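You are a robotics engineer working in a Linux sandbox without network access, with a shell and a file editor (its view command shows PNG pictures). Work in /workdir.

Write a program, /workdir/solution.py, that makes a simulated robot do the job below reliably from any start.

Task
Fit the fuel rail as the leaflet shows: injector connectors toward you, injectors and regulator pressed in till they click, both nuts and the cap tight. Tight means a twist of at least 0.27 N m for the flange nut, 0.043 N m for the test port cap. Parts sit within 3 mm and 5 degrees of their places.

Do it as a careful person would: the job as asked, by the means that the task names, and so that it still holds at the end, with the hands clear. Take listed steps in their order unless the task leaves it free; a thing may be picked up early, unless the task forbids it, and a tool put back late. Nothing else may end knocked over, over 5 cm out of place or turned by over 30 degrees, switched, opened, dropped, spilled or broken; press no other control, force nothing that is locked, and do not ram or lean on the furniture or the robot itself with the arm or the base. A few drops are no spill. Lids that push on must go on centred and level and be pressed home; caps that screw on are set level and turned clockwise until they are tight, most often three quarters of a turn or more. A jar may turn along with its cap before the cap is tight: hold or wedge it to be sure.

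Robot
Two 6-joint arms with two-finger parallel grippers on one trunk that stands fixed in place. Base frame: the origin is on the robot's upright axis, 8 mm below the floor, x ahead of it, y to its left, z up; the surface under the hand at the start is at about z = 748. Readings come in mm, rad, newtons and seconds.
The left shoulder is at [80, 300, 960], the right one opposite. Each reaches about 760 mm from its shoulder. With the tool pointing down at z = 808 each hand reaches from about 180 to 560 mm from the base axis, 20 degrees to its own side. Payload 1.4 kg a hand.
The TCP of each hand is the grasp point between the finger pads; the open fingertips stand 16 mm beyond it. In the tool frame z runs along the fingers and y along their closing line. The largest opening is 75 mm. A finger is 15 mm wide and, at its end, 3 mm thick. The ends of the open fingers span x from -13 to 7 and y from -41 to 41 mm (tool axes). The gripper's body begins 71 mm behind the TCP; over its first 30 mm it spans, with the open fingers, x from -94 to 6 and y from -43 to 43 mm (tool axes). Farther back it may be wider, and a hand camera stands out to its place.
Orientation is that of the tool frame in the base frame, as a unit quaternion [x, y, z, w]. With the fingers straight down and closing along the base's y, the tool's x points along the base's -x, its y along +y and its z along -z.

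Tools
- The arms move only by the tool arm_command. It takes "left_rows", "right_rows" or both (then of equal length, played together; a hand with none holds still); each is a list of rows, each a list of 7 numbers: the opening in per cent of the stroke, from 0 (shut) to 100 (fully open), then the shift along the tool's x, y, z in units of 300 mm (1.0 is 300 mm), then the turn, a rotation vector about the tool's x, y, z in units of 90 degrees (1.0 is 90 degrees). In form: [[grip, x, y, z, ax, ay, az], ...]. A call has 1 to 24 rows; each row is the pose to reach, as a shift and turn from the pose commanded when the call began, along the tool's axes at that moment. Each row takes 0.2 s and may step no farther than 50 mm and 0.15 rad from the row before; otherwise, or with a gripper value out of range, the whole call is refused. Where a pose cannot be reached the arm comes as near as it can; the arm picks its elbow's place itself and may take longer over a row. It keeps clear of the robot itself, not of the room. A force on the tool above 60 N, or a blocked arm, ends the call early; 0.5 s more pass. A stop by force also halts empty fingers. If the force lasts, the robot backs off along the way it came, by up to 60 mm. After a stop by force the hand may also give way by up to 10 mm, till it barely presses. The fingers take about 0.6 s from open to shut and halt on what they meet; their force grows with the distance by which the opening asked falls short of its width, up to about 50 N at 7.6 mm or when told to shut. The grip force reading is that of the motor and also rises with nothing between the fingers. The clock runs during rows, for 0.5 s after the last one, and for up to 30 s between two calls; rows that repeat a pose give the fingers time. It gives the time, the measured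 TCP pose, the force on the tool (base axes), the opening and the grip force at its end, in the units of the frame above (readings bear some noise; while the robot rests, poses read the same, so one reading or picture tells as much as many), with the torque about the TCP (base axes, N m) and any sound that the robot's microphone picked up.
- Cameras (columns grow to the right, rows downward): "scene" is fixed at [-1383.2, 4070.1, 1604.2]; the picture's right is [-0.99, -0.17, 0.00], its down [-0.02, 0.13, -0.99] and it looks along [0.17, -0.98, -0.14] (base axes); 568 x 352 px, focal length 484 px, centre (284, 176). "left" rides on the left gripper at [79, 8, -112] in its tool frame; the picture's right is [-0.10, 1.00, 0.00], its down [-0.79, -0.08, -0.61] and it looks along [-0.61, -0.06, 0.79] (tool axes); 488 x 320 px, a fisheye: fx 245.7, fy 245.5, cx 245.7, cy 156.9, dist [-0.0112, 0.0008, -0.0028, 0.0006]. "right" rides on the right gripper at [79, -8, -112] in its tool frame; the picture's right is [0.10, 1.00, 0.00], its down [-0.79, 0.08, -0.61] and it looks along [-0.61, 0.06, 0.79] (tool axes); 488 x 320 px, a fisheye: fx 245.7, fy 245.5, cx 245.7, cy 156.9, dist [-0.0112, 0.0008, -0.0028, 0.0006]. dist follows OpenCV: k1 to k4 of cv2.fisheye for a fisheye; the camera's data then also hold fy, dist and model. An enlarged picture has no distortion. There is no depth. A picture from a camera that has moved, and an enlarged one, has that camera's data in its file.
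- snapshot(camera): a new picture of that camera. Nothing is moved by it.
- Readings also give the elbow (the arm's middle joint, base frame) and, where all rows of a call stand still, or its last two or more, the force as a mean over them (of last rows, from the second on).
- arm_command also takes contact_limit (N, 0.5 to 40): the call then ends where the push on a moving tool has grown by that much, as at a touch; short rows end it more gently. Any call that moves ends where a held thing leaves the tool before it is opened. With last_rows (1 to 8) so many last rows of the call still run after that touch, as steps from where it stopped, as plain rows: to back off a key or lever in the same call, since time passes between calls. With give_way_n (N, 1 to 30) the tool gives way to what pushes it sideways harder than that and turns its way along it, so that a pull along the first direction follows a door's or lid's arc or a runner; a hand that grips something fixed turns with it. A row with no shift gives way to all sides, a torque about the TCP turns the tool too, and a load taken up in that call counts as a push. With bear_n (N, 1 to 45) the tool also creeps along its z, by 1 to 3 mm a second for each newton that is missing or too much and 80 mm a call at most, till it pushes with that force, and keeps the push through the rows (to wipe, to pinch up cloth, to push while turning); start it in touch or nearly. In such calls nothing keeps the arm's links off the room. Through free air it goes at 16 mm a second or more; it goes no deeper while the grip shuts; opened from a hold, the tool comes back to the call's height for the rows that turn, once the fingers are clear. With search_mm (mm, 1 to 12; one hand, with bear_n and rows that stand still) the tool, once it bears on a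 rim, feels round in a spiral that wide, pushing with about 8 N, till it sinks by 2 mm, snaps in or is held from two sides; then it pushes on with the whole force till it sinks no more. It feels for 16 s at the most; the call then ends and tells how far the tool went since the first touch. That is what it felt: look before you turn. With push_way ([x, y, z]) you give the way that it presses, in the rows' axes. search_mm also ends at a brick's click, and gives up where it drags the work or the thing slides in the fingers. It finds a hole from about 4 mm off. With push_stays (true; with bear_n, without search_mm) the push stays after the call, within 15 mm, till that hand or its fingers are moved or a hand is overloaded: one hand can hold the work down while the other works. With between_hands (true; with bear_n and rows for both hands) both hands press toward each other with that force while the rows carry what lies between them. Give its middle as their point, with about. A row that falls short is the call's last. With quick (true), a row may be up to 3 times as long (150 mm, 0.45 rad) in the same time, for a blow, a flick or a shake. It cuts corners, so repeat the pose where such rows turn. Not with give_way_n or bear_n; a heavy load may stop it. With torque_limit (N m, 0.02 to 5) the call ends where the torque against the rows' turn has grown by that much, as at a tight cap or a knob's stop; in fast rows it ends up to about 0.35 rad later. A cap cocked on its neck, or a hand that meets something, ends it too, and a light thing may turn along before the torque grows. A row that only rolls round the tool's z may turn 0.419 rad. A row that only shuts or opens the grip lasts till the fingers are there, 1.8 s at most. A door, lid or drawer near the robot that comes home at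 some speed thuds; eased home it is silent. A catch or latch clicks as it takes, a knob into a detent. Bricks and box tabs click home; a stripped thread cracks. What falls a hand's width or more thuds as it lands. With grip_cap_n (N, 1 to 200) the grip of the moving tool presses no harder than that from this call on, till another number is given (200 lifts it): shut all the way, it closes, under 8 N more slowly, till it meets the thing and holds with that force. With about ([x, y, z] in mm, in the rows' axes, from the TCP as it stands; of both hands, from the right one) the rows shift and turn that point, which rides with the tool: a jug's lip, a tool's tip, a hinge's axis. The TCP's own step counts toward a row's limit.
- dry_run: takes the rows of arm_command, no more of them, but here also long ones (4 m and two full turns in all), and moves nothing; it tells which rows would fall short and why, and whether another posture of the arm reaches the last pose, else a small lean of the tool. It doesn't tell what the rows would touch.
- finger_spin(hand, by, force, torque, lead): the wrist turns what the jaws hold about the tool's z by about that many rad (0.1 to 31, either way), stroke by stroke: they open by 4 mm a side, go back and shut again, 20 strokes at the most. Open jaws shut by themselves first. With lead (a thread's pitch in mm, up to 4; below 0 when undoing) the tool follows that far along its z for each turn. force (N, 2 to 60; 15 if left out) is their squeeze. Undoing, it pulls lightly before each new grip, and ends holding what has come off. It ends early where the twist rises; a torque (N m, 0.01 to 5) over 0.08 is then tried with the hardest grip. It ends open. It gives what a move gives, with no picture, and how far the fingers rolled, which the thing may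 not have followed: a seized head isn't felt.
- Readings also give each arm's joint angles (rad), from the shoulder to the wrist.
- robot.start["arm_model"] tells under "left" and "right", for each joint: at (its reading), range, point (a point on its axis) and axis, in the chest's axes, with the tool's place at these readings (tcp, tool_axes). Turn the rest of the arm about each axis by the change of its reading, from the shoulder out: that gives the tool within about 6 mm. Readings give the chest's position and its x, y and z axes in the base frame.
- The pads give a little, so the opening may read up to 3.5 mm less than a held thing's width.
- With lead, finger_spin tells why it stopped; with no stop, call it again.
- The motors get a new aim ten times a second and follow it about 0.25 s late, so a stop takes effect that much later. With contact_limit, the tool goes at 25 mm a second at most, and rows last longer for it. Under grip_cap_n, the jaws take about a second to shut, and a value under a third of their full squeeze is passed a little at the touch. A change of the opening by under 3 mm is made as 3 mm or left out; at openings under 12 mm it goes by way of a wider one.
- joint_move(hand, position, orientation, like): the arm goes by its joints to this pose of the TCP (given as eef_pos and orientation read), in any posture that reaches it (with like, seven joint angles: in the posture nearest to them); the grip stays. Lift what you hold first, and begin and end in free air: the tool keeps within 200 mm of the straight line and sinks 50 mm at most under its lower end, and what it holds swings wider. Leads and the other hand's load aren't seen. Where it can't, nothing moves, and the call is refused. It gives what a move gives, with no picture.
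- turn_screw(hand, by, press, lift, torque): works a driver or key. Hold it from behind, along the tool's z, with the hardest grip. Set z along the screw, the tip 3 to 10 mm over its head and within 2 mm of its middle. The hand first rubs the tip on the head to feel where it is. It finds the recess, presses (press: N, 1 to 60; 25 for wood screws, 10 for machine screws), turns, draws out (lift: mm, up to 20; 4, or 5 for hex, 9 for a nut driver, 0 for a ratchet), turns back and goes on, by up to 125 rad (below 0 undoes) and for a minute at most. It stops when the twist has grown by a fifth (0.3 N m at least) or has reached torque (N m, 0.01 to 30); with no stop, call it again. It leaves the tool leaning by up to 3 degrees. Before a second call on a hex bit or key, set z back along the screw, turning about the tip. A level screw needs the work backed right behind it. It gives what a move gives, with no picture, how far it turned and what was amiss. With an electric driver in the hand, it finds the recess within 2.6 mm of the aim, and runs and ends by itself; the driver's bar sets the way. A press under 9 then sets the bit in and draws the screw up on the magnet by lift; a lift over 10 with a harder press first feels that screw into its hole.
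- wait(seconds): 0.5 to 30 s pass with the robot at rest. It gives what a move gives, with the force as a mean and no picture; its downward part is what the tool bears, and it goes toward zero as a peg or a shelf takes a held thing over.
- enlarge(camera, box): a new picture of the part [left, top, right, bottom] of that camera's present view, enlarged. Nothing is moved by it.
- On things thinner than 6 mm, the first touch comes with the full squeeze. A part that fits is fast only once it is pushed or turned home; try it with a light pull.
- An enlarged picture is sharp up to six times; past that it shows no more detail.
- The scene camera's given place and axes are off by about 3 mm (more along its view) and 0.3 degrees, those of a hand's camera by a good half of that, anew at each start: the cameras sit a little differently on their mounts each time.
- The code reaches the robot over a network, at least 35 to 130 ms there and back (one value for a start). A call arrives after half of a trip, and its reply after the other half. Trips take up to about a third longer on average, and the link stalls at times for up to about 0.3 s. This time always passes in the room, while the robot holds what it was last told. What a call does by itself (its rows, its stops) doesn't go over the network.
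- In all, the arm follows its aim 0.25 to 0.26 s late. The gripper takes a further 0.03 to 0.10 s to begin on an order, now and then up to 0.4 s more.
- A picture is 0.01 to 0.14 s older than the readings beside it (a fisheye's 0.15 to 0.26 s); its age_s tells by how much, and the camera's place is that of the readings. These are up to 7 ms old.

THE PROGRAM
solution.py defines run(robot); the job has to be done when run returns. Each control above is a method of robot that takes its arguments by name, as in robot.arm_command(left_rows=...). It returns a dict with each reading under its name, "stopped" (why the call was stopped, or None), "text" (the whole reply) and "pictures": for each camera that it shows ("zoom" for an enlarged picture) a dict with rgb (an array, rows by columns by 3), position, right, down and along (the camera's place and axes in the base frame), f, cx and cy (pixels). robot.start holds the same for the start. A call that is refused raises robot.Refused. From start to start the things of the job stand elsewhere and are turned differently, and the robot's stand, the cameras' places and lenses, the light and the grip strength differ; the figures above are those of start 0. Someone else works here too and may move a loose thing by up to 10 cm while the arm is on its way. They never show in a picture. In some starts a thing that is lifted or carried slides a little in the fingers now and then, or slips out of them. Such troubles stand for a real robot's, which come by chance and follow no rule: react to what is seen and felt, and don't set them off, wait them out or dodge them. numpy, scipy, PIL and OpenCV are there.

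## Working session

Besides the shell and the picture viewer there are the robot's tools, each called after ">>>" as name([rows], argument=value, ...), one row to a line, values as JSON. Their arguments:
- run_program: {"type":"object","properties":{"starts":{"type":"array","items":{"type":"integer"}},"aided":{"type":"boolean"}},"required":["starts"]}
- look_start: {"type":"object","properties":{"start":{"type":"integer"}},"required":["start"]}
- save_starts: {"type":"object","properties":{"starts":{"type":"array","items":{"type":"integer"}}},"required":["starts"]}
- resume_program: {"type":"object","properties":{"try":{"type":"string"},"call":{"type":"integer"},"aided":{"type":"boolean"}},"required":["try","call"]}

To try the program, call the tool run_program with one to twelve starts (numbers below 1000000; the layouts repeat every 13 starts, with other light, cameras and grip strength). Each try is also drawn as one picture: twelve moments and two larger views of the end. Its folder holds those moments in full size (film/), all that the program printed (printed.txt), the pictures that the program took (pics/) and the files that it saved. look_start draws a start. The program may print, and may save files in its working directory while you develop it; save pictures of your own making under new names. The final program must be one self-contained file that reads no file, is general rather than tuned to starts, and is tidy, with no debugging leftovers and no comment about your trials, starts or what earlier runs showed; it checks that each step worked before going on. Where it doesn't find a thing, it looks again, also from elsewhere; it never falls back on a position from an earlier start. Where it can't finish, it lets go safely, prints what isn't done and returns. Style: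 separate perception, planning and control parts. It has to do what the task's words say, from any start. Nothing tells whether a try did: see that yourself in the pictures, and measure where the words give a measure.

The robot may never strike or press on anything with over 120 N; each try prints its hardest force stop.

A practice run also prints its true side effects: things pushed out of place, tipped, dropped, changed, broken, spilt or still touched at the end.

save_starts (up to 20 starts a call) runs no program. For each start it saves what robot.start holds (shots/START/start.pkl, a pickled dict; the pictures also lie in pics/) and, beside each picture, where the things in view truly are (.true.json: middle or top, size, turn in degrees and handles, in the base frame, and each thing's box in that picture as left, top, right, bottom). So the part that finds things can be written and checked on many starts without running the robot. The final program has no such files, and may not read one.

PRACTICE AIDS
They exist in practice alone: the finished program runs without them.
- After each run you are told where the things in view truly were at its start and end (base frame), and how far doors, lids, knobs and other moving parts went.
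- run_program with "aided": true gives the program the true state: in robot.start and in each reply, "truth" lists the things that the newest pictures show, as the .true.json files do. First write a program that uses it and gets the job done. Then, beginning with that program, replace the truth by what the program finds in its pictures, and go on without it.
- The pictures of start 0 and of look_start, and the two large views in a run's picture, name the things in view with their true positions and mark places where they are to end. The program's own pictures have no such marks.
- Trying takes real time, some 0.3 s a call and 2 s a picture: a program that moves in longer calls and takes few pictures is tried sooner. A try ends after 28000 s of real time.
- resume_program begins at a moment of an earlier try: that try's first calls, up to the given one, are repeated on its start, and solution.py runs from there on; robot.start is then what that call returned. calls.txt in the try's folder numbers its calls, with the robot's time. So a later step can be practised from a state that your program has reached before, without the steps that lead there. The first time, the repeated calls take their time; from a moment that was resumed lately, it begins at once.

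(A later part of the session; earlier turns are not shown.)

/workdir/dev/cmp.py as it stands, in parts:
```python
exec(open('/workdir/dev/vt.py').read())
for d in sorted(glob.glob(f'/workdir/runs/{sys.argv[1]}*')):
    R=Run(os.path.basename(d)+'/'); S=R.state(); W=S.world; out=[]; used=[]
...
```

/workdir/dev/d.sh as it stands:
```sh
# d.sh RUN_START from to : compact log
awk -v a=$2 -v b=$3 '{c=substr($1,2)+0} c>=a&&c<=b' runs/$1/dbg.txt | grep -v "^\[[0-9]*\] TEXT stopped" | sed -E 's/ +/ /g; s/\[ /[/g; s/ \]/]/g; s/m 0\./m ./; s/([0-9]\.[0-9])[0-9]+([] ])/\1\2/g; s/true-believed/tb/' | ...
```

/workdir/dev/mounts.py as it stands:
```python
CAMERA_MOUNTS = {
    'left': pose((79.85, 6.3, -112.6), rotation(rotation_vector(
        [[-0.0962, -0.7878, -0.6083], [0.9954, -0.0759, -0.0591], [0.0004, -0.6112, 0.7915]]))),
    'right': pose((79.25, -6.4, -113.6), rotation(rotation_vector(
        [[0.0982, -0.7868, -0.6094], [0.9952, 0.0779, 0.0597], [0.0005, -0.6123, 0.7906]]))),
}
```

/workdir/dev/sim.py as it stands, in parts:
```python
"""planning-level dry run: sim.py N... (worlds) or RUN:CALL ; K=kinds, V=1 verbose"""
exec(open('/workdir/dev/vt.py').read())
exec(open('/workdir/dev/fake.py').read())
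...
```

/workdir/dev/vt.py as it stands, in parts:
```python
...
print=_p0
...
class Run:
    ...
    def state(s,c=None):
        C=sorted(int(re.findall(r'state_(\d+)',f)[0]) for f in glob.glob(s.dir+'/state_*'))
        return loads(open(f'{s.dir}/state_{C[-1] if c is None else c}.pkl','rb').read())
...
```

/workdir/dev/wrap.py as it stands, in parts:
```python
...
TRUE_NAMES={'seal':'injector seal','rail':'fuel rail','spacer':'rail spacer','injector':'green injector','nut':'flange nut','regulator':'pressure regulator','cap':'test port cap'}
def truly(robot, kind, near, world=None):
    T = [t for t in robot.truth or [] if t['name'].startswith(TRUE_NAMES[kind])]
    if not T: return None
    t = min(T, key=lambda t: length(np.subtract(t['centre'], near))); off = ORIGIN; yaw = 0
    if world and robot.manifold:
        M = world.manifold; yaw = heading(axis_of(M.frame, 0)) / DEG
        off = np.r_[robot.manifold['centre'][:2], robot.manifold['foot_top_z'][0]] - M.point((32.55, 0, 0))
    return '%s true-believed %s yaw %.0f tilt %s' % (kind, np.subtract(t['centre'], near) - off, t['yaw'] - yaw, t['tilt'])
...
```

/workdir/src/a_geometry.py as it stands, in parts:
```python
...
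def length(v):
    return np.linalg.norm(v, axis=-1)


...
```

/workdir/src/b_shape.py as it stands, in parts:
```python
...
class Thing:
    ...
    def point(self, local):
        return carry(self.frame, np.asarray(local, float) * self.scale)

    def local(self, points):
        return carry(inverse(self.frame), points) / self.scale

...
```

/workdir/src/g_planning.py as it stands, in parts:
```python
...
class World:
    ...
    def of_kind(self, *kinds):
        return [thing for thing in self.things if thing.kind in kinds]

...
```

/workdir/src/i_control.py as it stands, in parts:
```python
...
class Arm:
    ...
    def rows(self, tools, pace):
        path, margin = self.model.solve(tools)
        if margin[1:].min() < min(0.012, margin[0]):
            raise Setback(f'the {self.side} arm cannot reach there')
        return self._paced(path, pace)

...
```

View /workdir/pics/a.png

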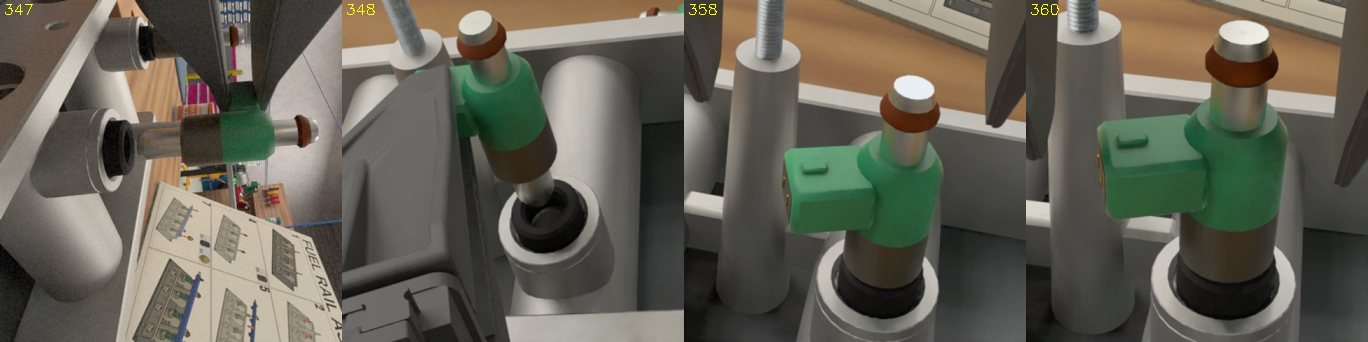

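```bash
cd /workdir && W=110; export W; sh dev/d.sh 048_start27 364 374; sh dev/d.sh 048_start27 398 406;  sh dev/d.sh 048_start27 465 488 | grep -v patch; echo; sh dev/d.sh 048_start28 243 256; echo;  sh dev/d.sh 048_start33 148 157; echo; sh dev/d.sh 048_start35 268 338 | grep -v "patch\|see manif"; grep -h "missing \[\]" -B14 runs/048_start27/dbg.txt | grep inspect | cut -c1-100
```

```text
[367] see injector m .79 n 472 [-9.8 -5.0 -7.2] [-0.7 2.7 -0.4]
[369] see injector m .77 n 461 [-0.3 -0.2 -0.6] [0.2 1.4 0.1]
[372] at grip [-0.9 -0.4 -8.6] [-1.1 4.8 24.5]
[373] gripped 0.0 21.4 [-7.3 5.1 -2.7] [-3.7 2.2 13.0]
[373] SETBACK the injector is not between the fingers
[401] see injector m .72 n 480 [-3.8 -14.8 -4.8] [-5.0 -0.4 0.5]
[401] plan injector 4.2 Lw22@0,32(3/2>5/5)ly399,81 Rw22@0,29(49/24>44/0)boss Rw22@-1,37(0/0>0/0)
[403] see injector m .30 n 486 [-0.4 1.4 -1.5] [0.2 -0.1 -1.1]
[405] see injector m .29 n 539 [0.1 0.4 -0.3] [-0.3 0.1 0.6]
[405] SETBACK the injector is not where it was
[465] lowered [0.3 1.3 0.8] [0.7 -0.6 5.8]
[466] TEXT None ['heard: snap']
[466] press 14 [0.4 -0.8 -1.8 -0.2 -0.0 0.1] [-1.6 0.3 15.6] 20.5
[470] see manifold m .78 n 414 [-0.3 1.0 1.2] [0.0 -0.1 0.1]
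[470] see injector m .60 n 369 [0.4 -0.0 0.3] [0.1 0.8 -0.2]
[470] RESULT 0.6 mm .9 deg injector tb [-0.6 -0.4 0.0] yaw -90 tilt 0
[470] plan injector 5.2 Rw22@0,21(5/5>9/9)ly435,-458 Rw40@-8,45(30/5>59/0)boss Rw22@-1,37(0/0>0/0)
[472] see injector m .75 n 470 [8.2 1.5 -0.0] [-0.0 -0.5 -0.]
[475] see injector m .27 n 469 [-0.3 0.1 -0.3] [-0.0 0.4 -0.1]
[475] SETBACK the injector is not where it was
[479] see injector m .75 n 496 [7.4 -1.8 2.1] [-0.6 1.6 -0.1]
[479] plan injector 5.5 Rw22@0,27(14/6>17/9)ly399,14 Rw40@-8,45(20/5>70/0)boss Rw22@-1,37(0/0>0/0)
[479] SETBACK the right arm finds no way
[481] see injector m .76 n 496 [4.6 -0.6 0.9] [0.0 0.2 -0.0]
[481] plan injector 5.5 Rw22@0,27(14/6>17/9)ly399,14 Rw40@-8,45(20/5>70/0)boss Rw22@-1,37(0/0>0/0)
[483] see injector m .78 n 525 [7.3 0.5 -0.7] [-0.3 0.0 0.2]
[486] see injector m .36 n 555 [-2.1 -0.5 0.0] [-0.9 0.6 1.8]
[488] SETBACK the right arm was stopped: stopped in row 6 (right hand): the force on the tool passed its limit

[247] see manifold m .78 n 418 [0.8 1.5 -1.7] [0.0 -0. 0.0]
[250] SETBACK the right arm was stopped: stopped in row 3 (right hand): the force on the tool passed its limit
[254] see seal m .76 n 391 [1.3 2.1 -2.4] [0.1 0.3 0.]
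[254] tamp right 0.7 [6. 0. 16.] 0.8585510108243052
[256] see manifold m .80 n 370 [0.7 1.3 -1.3] [0.0 0.2 0.0]

[148] tamp left 0.8 [6. 0. 16.] 1.2559107333508448
[150] see manifold m .85 n 1065 [2.4 -0.5 1.2] [-0.2 -0.1 0.1]
[153] SETBACK the left arm was stopped: stopped in row 3 (left hand): the force on the tool passed its limit a
[157] see seal m .84 n 330 [2.7 -0.7 -0.9] [-0.1 6.9 0.]
[157] tamp left 0.7 [6. 0. 16.] 1.222752035992363

[270] see seal m .82 n 391 [0.7 0.1 -0.2] [-0.2 0.5 0.]
[270] RESULT 0.8 mm .6 deg seal tb [0.4 1.8 -0.8] yaw -173 tilt 0
[270] plan seal 1.6 L(29/0>29/0)
[272] see seal m .09 n 371 [0.1 3.8 2.6] [0. 0. -0.]
[272] SETBACK the seal is not where it was
[274] see seal m .08 n 364 [1.1 4.9 4.1] [-0.1 -0. 0.]
[277] inspect seal [388.6 372.1 766.9] left 0.1 0.1 207
[280] inspect seal [388.6 372.1 766.9] left 0.1 0.1 421
[290] round [0.1 0.1 0.1 0.1]
[293] inspect seal [282.0 447.4 744.5] left 0.8 0.8 87
[295] inspect seal [282.0 447.4 744.5] left 0.0 0.8 63
[297] inspect seal [444.0 253.1 744.5] left 0.0 0.7 115
[299] inspect seal [444.0 253.1 744.5] left 0.6 0.6 364
[299] plan seal 1.6 L(29/0>29/0)
[301] see seal m .86 n 295 [4.4 3.7 -3.4] [0.0 0.0 -0.]
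[303] see seal m .84 n 351 [0.2 -0.7 -1.0] [0. 0.0 0.0]
[304] at grip [0.2 0.5 -0.4] [-3.7 -1.1 1.2]
[305] gripped 19.4 20.8 [-1.4 -0.3 -1.1] [-2.3 -0.3 -0.4]
[307] see held seal m .63 n 277 [0.2 0.7 1.3] [-0.0 0.1 -0.]
[313] at 6 [0.1 0.5 6.7] [-0.0 -0.0 0.0] [-6. 6.1 1.]
[315] see held seal m .61 n 344 [-0.3 0.4 0.3] [0.4 0.0 0.0]
[315] sight [0.2 0.9 7.1] seal tb [-0.7 1.0 -1.3] yaw 171 tilt 1
[316] at -3.5 [-0.9 -0.5 -2.2] [-0.0 0.2 -0.2] [2. -0.7 4.9]
[319] tamp right 0.9 [6. 0. 16.] 0.8840484531321576
[326] press 20 [-0.4 -1.6 -4.3 -0.6 0.2 0.2] [-1.6 -0.6 21.9] 13.3
[329] see seal m .81 n 409 [0.5 -0.2 0.1] [0.8 4.6 0.]
[329] RESULT 0.6 mm 4.7 deg seal tb [-0.4 1.0 -0.8] yaw 171 tilt 4
[329] tamp right 0.6 [6. 0. 16.] 0.8570022589207563
[334] SETBACK the right arm was stopped: stopped in row 3 (right hand): the force on the tool passed its limit
[338] see seal m .75 n 410 [2.3 -2.4 -0.5] [-0.9 -4.1 0.0]
[338] tamp right 0.7 [6. 0. 16.] 0.870563446564691
[338] SETBACK the right arm finds no way
[105] inspect injector [452.27 -60.69 763.29] right 0.8601327670676285 0.7874374238576671 329
[108] inspect injector [452.27 -60.69 763.29] right 0.8250769825077858 0.7775020654272892 645
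[110] inspect injector [242.1  156.12 760.29] right 0.8687469632880825 0.7569236712838617 291
[112] inspect injector [242.1  156.12 760.29] right 0.7913694795545615 0.7528560236735516 633
[115] inspect injector [ 559.2  -205.96  757.29] right 0.8516493177738482 0.811052320350214 309
[117] inspect injector [ 559.2  -205.96  757.29] right 0.7582959516094583 0.7634508053946887 652
[120] inspect injector [525.75 136.6  751.29] right 0.7802045526630262 0.7781105723271636 371
[123] inspect injector [525.75 136.6  751.29] right 0.7550280961144574 0.792695838520647 727
[126] inspect regulator [ 588.48 -414.65  760.28] right 0.7752440740027848 0.7752440740027848 432
[129] inspect regulator [ 588.48 -414.65  760.28] right 0.7883094945469556 0.7883094945469556 850
```

```bash
cd /workdir && cat dev/vt.py | head -50; cat > dev/se.py <<'E'
"""survey errors: se.py RUNPREFIX"""
exec(open('/workdir/dev/vt.py').read())
for d in sorted(glob.glob(f'/workdir/runs/{sys.argv[1]}*')):
    R=Run(d.split('/')[-1]); c=min(int(f.split('_')[-1][:-4]) for f in glob.glob(d+'/state_*')); S=R.state(c); W=S.world; M=W.manifold
    T={}
    for e in R.log:
        if e['call']<=c:
            for t in e['reply'].get('truth') or []: T[t['name'],tuple(np.round(np.array(t['centre'])/40))]=t
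    T=list(T.values()); m=[t for t in T if 'manifold' in t['name']][0]
    off=np.r_[m['centre'][:2],m['foot_top_z'][0]]-M.point((32.55,0,0)); out=[]
    for p in W.of_kind('injector','regulator','rail','cap'):
        t=min([t for t in T if t['name'].startswith(TRUE_NAMES[p.kind])],key=lambda t:length(t['centre']-p.middle))
        out.append(p.kind[:3]+'%d,%d:'%tuple(M.local(p.middle)[:2])+str((t['centre']-p.middle-off).round().astype(int)).replace('  ',' '))
    print(d[-2:],off.round(),' '.join(out))
E
python3 dev/se.py 048
```

```text
import pickle,glob,sys,os,time
for f in sorted(glob.glob('/workdir/src/[a-z]_*.py')): exec(compile(open(f).read(),f,'exec'))
exec(open('/workdir/dev/mounts.py').read())
np.set_printoptions(precision=2,suppress=True,linewidth=170)
def loadlog(n): return pickle.load(open(glob.glob(f'/workdir/runs/{n}*/log.pkl')[0],'rb'))
def sheet(ims,cols,sc=1,labels=None,name='a',flip=False):
    out=[]
    for k,im in enumerate(ims):
        im=im[...,::-1] if im.ndim==3 else np.dstack([im]*3)
        if flip: im=im[::-1,::-1]
        im=cv2.resize(np.ascontiguousarray(im),None,fx=sc,fy=sc,interpolation=cv2.INTER_AREA if sc<1 else cv2.INTER_CUBIC)
        if labels is not None: cv2.putText(im,str(labels[k]),(3,14),0,.5,(0,255,255),1)
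        out.append(im)
    H=max(i.shape[0] for i in out); W=max(i.shape[1] for i in out); rows=-(-len(out)//cols); M=np.zeros((rows*H,cols*W,3),np.uint8)
    for k,i in enumerate(out): M[k//cols*H:k//cols*H+i.shape[0],k%cols*W:k%cols*W+i.shape[1]]=i
    cv2.imwrite(f'/workdir/pics/{name}.png',M)
def readcam(d): return pose(d['position'],Rotation.from_matrix(np.stack([d['right'],d['down'],d['along']],1)).as_matrix())
def readtool(st,side): return pose(st[side+'_eef_pos'],Rotation.from_quat(st[side+'_orientation']).as_matrix())
def overlay(pic,things,others=(),sc=1.5,pitch=5,handmask=False):
    im=cv2.resize(pic.rgb,None,fx=sc,fy=sc,interpolation=cv2.INTER_CUBIC)
    for t in things:
        tr=EdgeTrace(pic,t,[o for o in (*things,*others) if o is not t],pitch)
        for u,v in tr.pixels: cv2.circle(im,(int(((u+.5)*sc-.5)*16),int(((v+.5)*sc-.5)*16)),12,(255,0,0),-1,cv2.LINE_AA,4)
    if handmask:
        g=np.stack(np.meshgrid(np.arange(im.shape[1]),np.arange(im.shape[0])),-1).reshape(-1,2)
        m=np.isfinite(pic.hand.first_hit(pic.eye,pic.rays((g+.5)/sc-.5))).reshape(im.shape[:2]).astype(np.uint8)
        im[m!=cv2.erode(m,np.ones((2,2)))]=(0,255,0)
    return im

def run(robot): pass
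_p0=print
exec(open('/workdir/dev/wrap.py').read())
print=_p0
def dbg(*a): print(*a)
def checkpoint(*a): pass
class Run:
    def __init__(s,n):
        s.dir=glob.glob(f'/workdir/runs/{n}'+('' if n.endswith('/') else '*'))[0]; s.log,N=pickle.load(open(s.dir+'/log.pkl','rb')); s.notes=[loads(b) for b in N]; s.by={e['call']:e for e in s.log}
    def rgb(s,call):
        F=sorted(glob.glob(s.dir+'/pics/*.png'),key=lambda f:int(os.path.basename(f).split('_')[0])); C=[e['call'] for e in s.log if e['name'] in('snapshot','enlarge')]
        return cv2.imread(F[C.index(call)-len(C)])[...,::-1].copy()
    def fill(s,p):
        if getattr(p,'call',None) is not None: p.rgb=s.rgb(p.call)
        return p
    def tagged(s,tag): return [n for n in s.notes if n['tag']==tag]
    def state(s,c=None):
        C=sorted(int(re.findall(r'state_(\d+)',f)[0]) for f in glob.glob(s.dir+'/state_*'))
        return loads(open(f'{s.dir}/state_{C[-1] if c is None else c}.pkl','rb').read())
    def truth(s,upto=10**9):
        T=[]Traceback (most recent call last):
  File "/workdir/dev/se.py", line 9, in <module>
    T=list(T.values()); m=[t for t in T if 'manifold' in t['name']][0]
                          ~~~~~~~~~~~~~~~~~~~~~~~~~~~~~~~~~~~~~~~~~^^^
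IndexError: list index out of range
```

```bash
cd /workdir && python3 - <<'E'
import pickle,numpy as np
np.set_printoptions(precision=1,suppress=True,linewidth=150)
for s,c,side in((28,250,'right'),(33,153,'left'),(35,334,'right'),(35,326,'right')):
    L,N=pickle.load(open(f'/workdir/runs/048_start{s}/log.pkl','rb'))
    for e in L[c-1:c+1]:
        r=e['reply']; rows=np.array(e['kw'][side+'_rows'])*[.75,300,300,300,90,90,90]
        print(s,e['call'],r['t'],r[side+'_eef_pos'],r[side+'_force'],r[side+'_joint angles'],(r['stopped'] or '')[30:230])
    print(rows[:,1:].round(1).tolist())
E
```

```text
28 249 583.0 [495.3, -110.1, 824.9] [-2.5, -0.5, 5.0] [0.377, 0.841, 0.0, 1.237, 0.967, 1.22, -1.353] 
28 250 584.4 [495.3, -109.5, 821.1] [4.5, 0.0, 5.8] [0.377, 0.853, 0.0, 1.227, 0.97, 1.22, -1.358]  the force on the tool passed its limit at 60 N (the readings are from after the stop); the commanded pose is now the measured one
[[11.3, 9.0, 13.5, -2.1, 1.8, 0.9], [11.3, 9.0, 13.5, -2.1, 1.8, 0.9], [11.3, 9.0, 13.5, -2.1, 1.8, 0.9]]
33 152 374.2 [527.4, 27.2, 829.5] [-0.4, -0.5, 3.2] [0.565, 0.937, 0.0, 1.075, 0.723, 1.831, 0.56] 
33 153 375.3 [528.3, 27.0, 825.6] [-7.3, 4.0, 3.8] [0.565, 0.941, 0.0, 1.087, 0.7, 1.833, 0.55] the force on the tool passed its limit at 68 N (the readings are from after the stop); the commanded pose is now the measured one
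[[28.9, 5.9, 13.6, -0.8, 5.4, 1.2], [28.9, 5.9, 13.6, -0.8, 5.4, 1.2], [28.9, 5.9, 13.6, -0.8, 5.4, 1.2]]
35 333 835.2 [480.7, -90.9, 822.4] [1.6, 2.6, 6.5] [0.482, 0.822, 0.0, 1.279, 0.883, 1.85, 1.012] 
35 334 836.4 [482.3, -89.0, 820.2] [-3.3, -1.9, 0.9] [0.482, 0.819, 0.0, 1.295, 0.857, 1.845, 1.014]  the force on the tool passed its limit at 60 N (the readings are from after the stop); the commanded pose is now the measured one
[[17.2, -10.5, 15.9, 2.4, 3.2, -1.0], [17.2, -10.5, 15.9, 2.4, 3.2, -1.0], [17.2, -10.5, 15.9, 2.4, 3.2, -1.0]]
35 325 823.4 [488.7, -90.8, 822.5] [1.0, 1.0, 7.5] [0.471, 0.813, 0.0, 1.299, 0.796, 1.796, 0.731] 
35 326 824.5 [487.7, -91.3, 816.7] [-1.0, 0.5, 22.6] [0.471, 0.824, 0.0, 1.304, 0.789, 1.794, 0.728] 
[[16.9, -7.2, 13.1, 1.6, 3.2, -0.7], [16.9, -7.2, 13.1, 1.6, 3.2, -0.7], [16.9, -7.2, 13.1, 1.6, 3.2, -0.7]]
```

```bash
cd /workdir && wc -l src/*.py dev/*.py | tail -50
```

```text
    16 dev/fit2.py
    10 dev/fit3.py
    21 dev/fit4.py
    36 dev/fitf.py
    22 dev/fitp.py
    10 dev/fitp2.py
    27 dev/fitp3.py
    11 dev/fitq.py
    12 dev/flex0.py
    51 dev/flex1.py
     9 dev/fol.py
    12 dev/hy1.py
    11 dev/hy2.py
    16 dev/hy3.py
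    37 dev/kf.py
    32 dev/kin.py
    26 dev/kin0.py
    18 dev/lag.py
    26 dev/models0.py
    22 dev/models1.py
    70 dev/models2.py
    22 dev/mont.py
     6 dev/mounts.py
    16 dev/ms.py
    31 dev/ortho.py
    14 dev/plot.py
    11 dev/pr.py
    10 dev/res.py
    14 dev/se.py
    48 dev/sim.py
    19 dev/survey1.py
    14 dev/sv.py
    16 dev/t.py
    17 dev/ti.py
    12 dev/tr.py
    15 dev/ts.py
    71 dev/vt.py
    96 dev/wrap.py
     8 dev/x1.py
    44 dev/x10.py
    24 dev/x2.py
    15 dev/x3.py
    14 dev/x4.py
    26 dev/x5.py
    15 dev/x6.py
    18 dev/x7.py
    14 dev/x8.py
    13 dev/x9.py
     7 dev/xc.py
  4644 total
```

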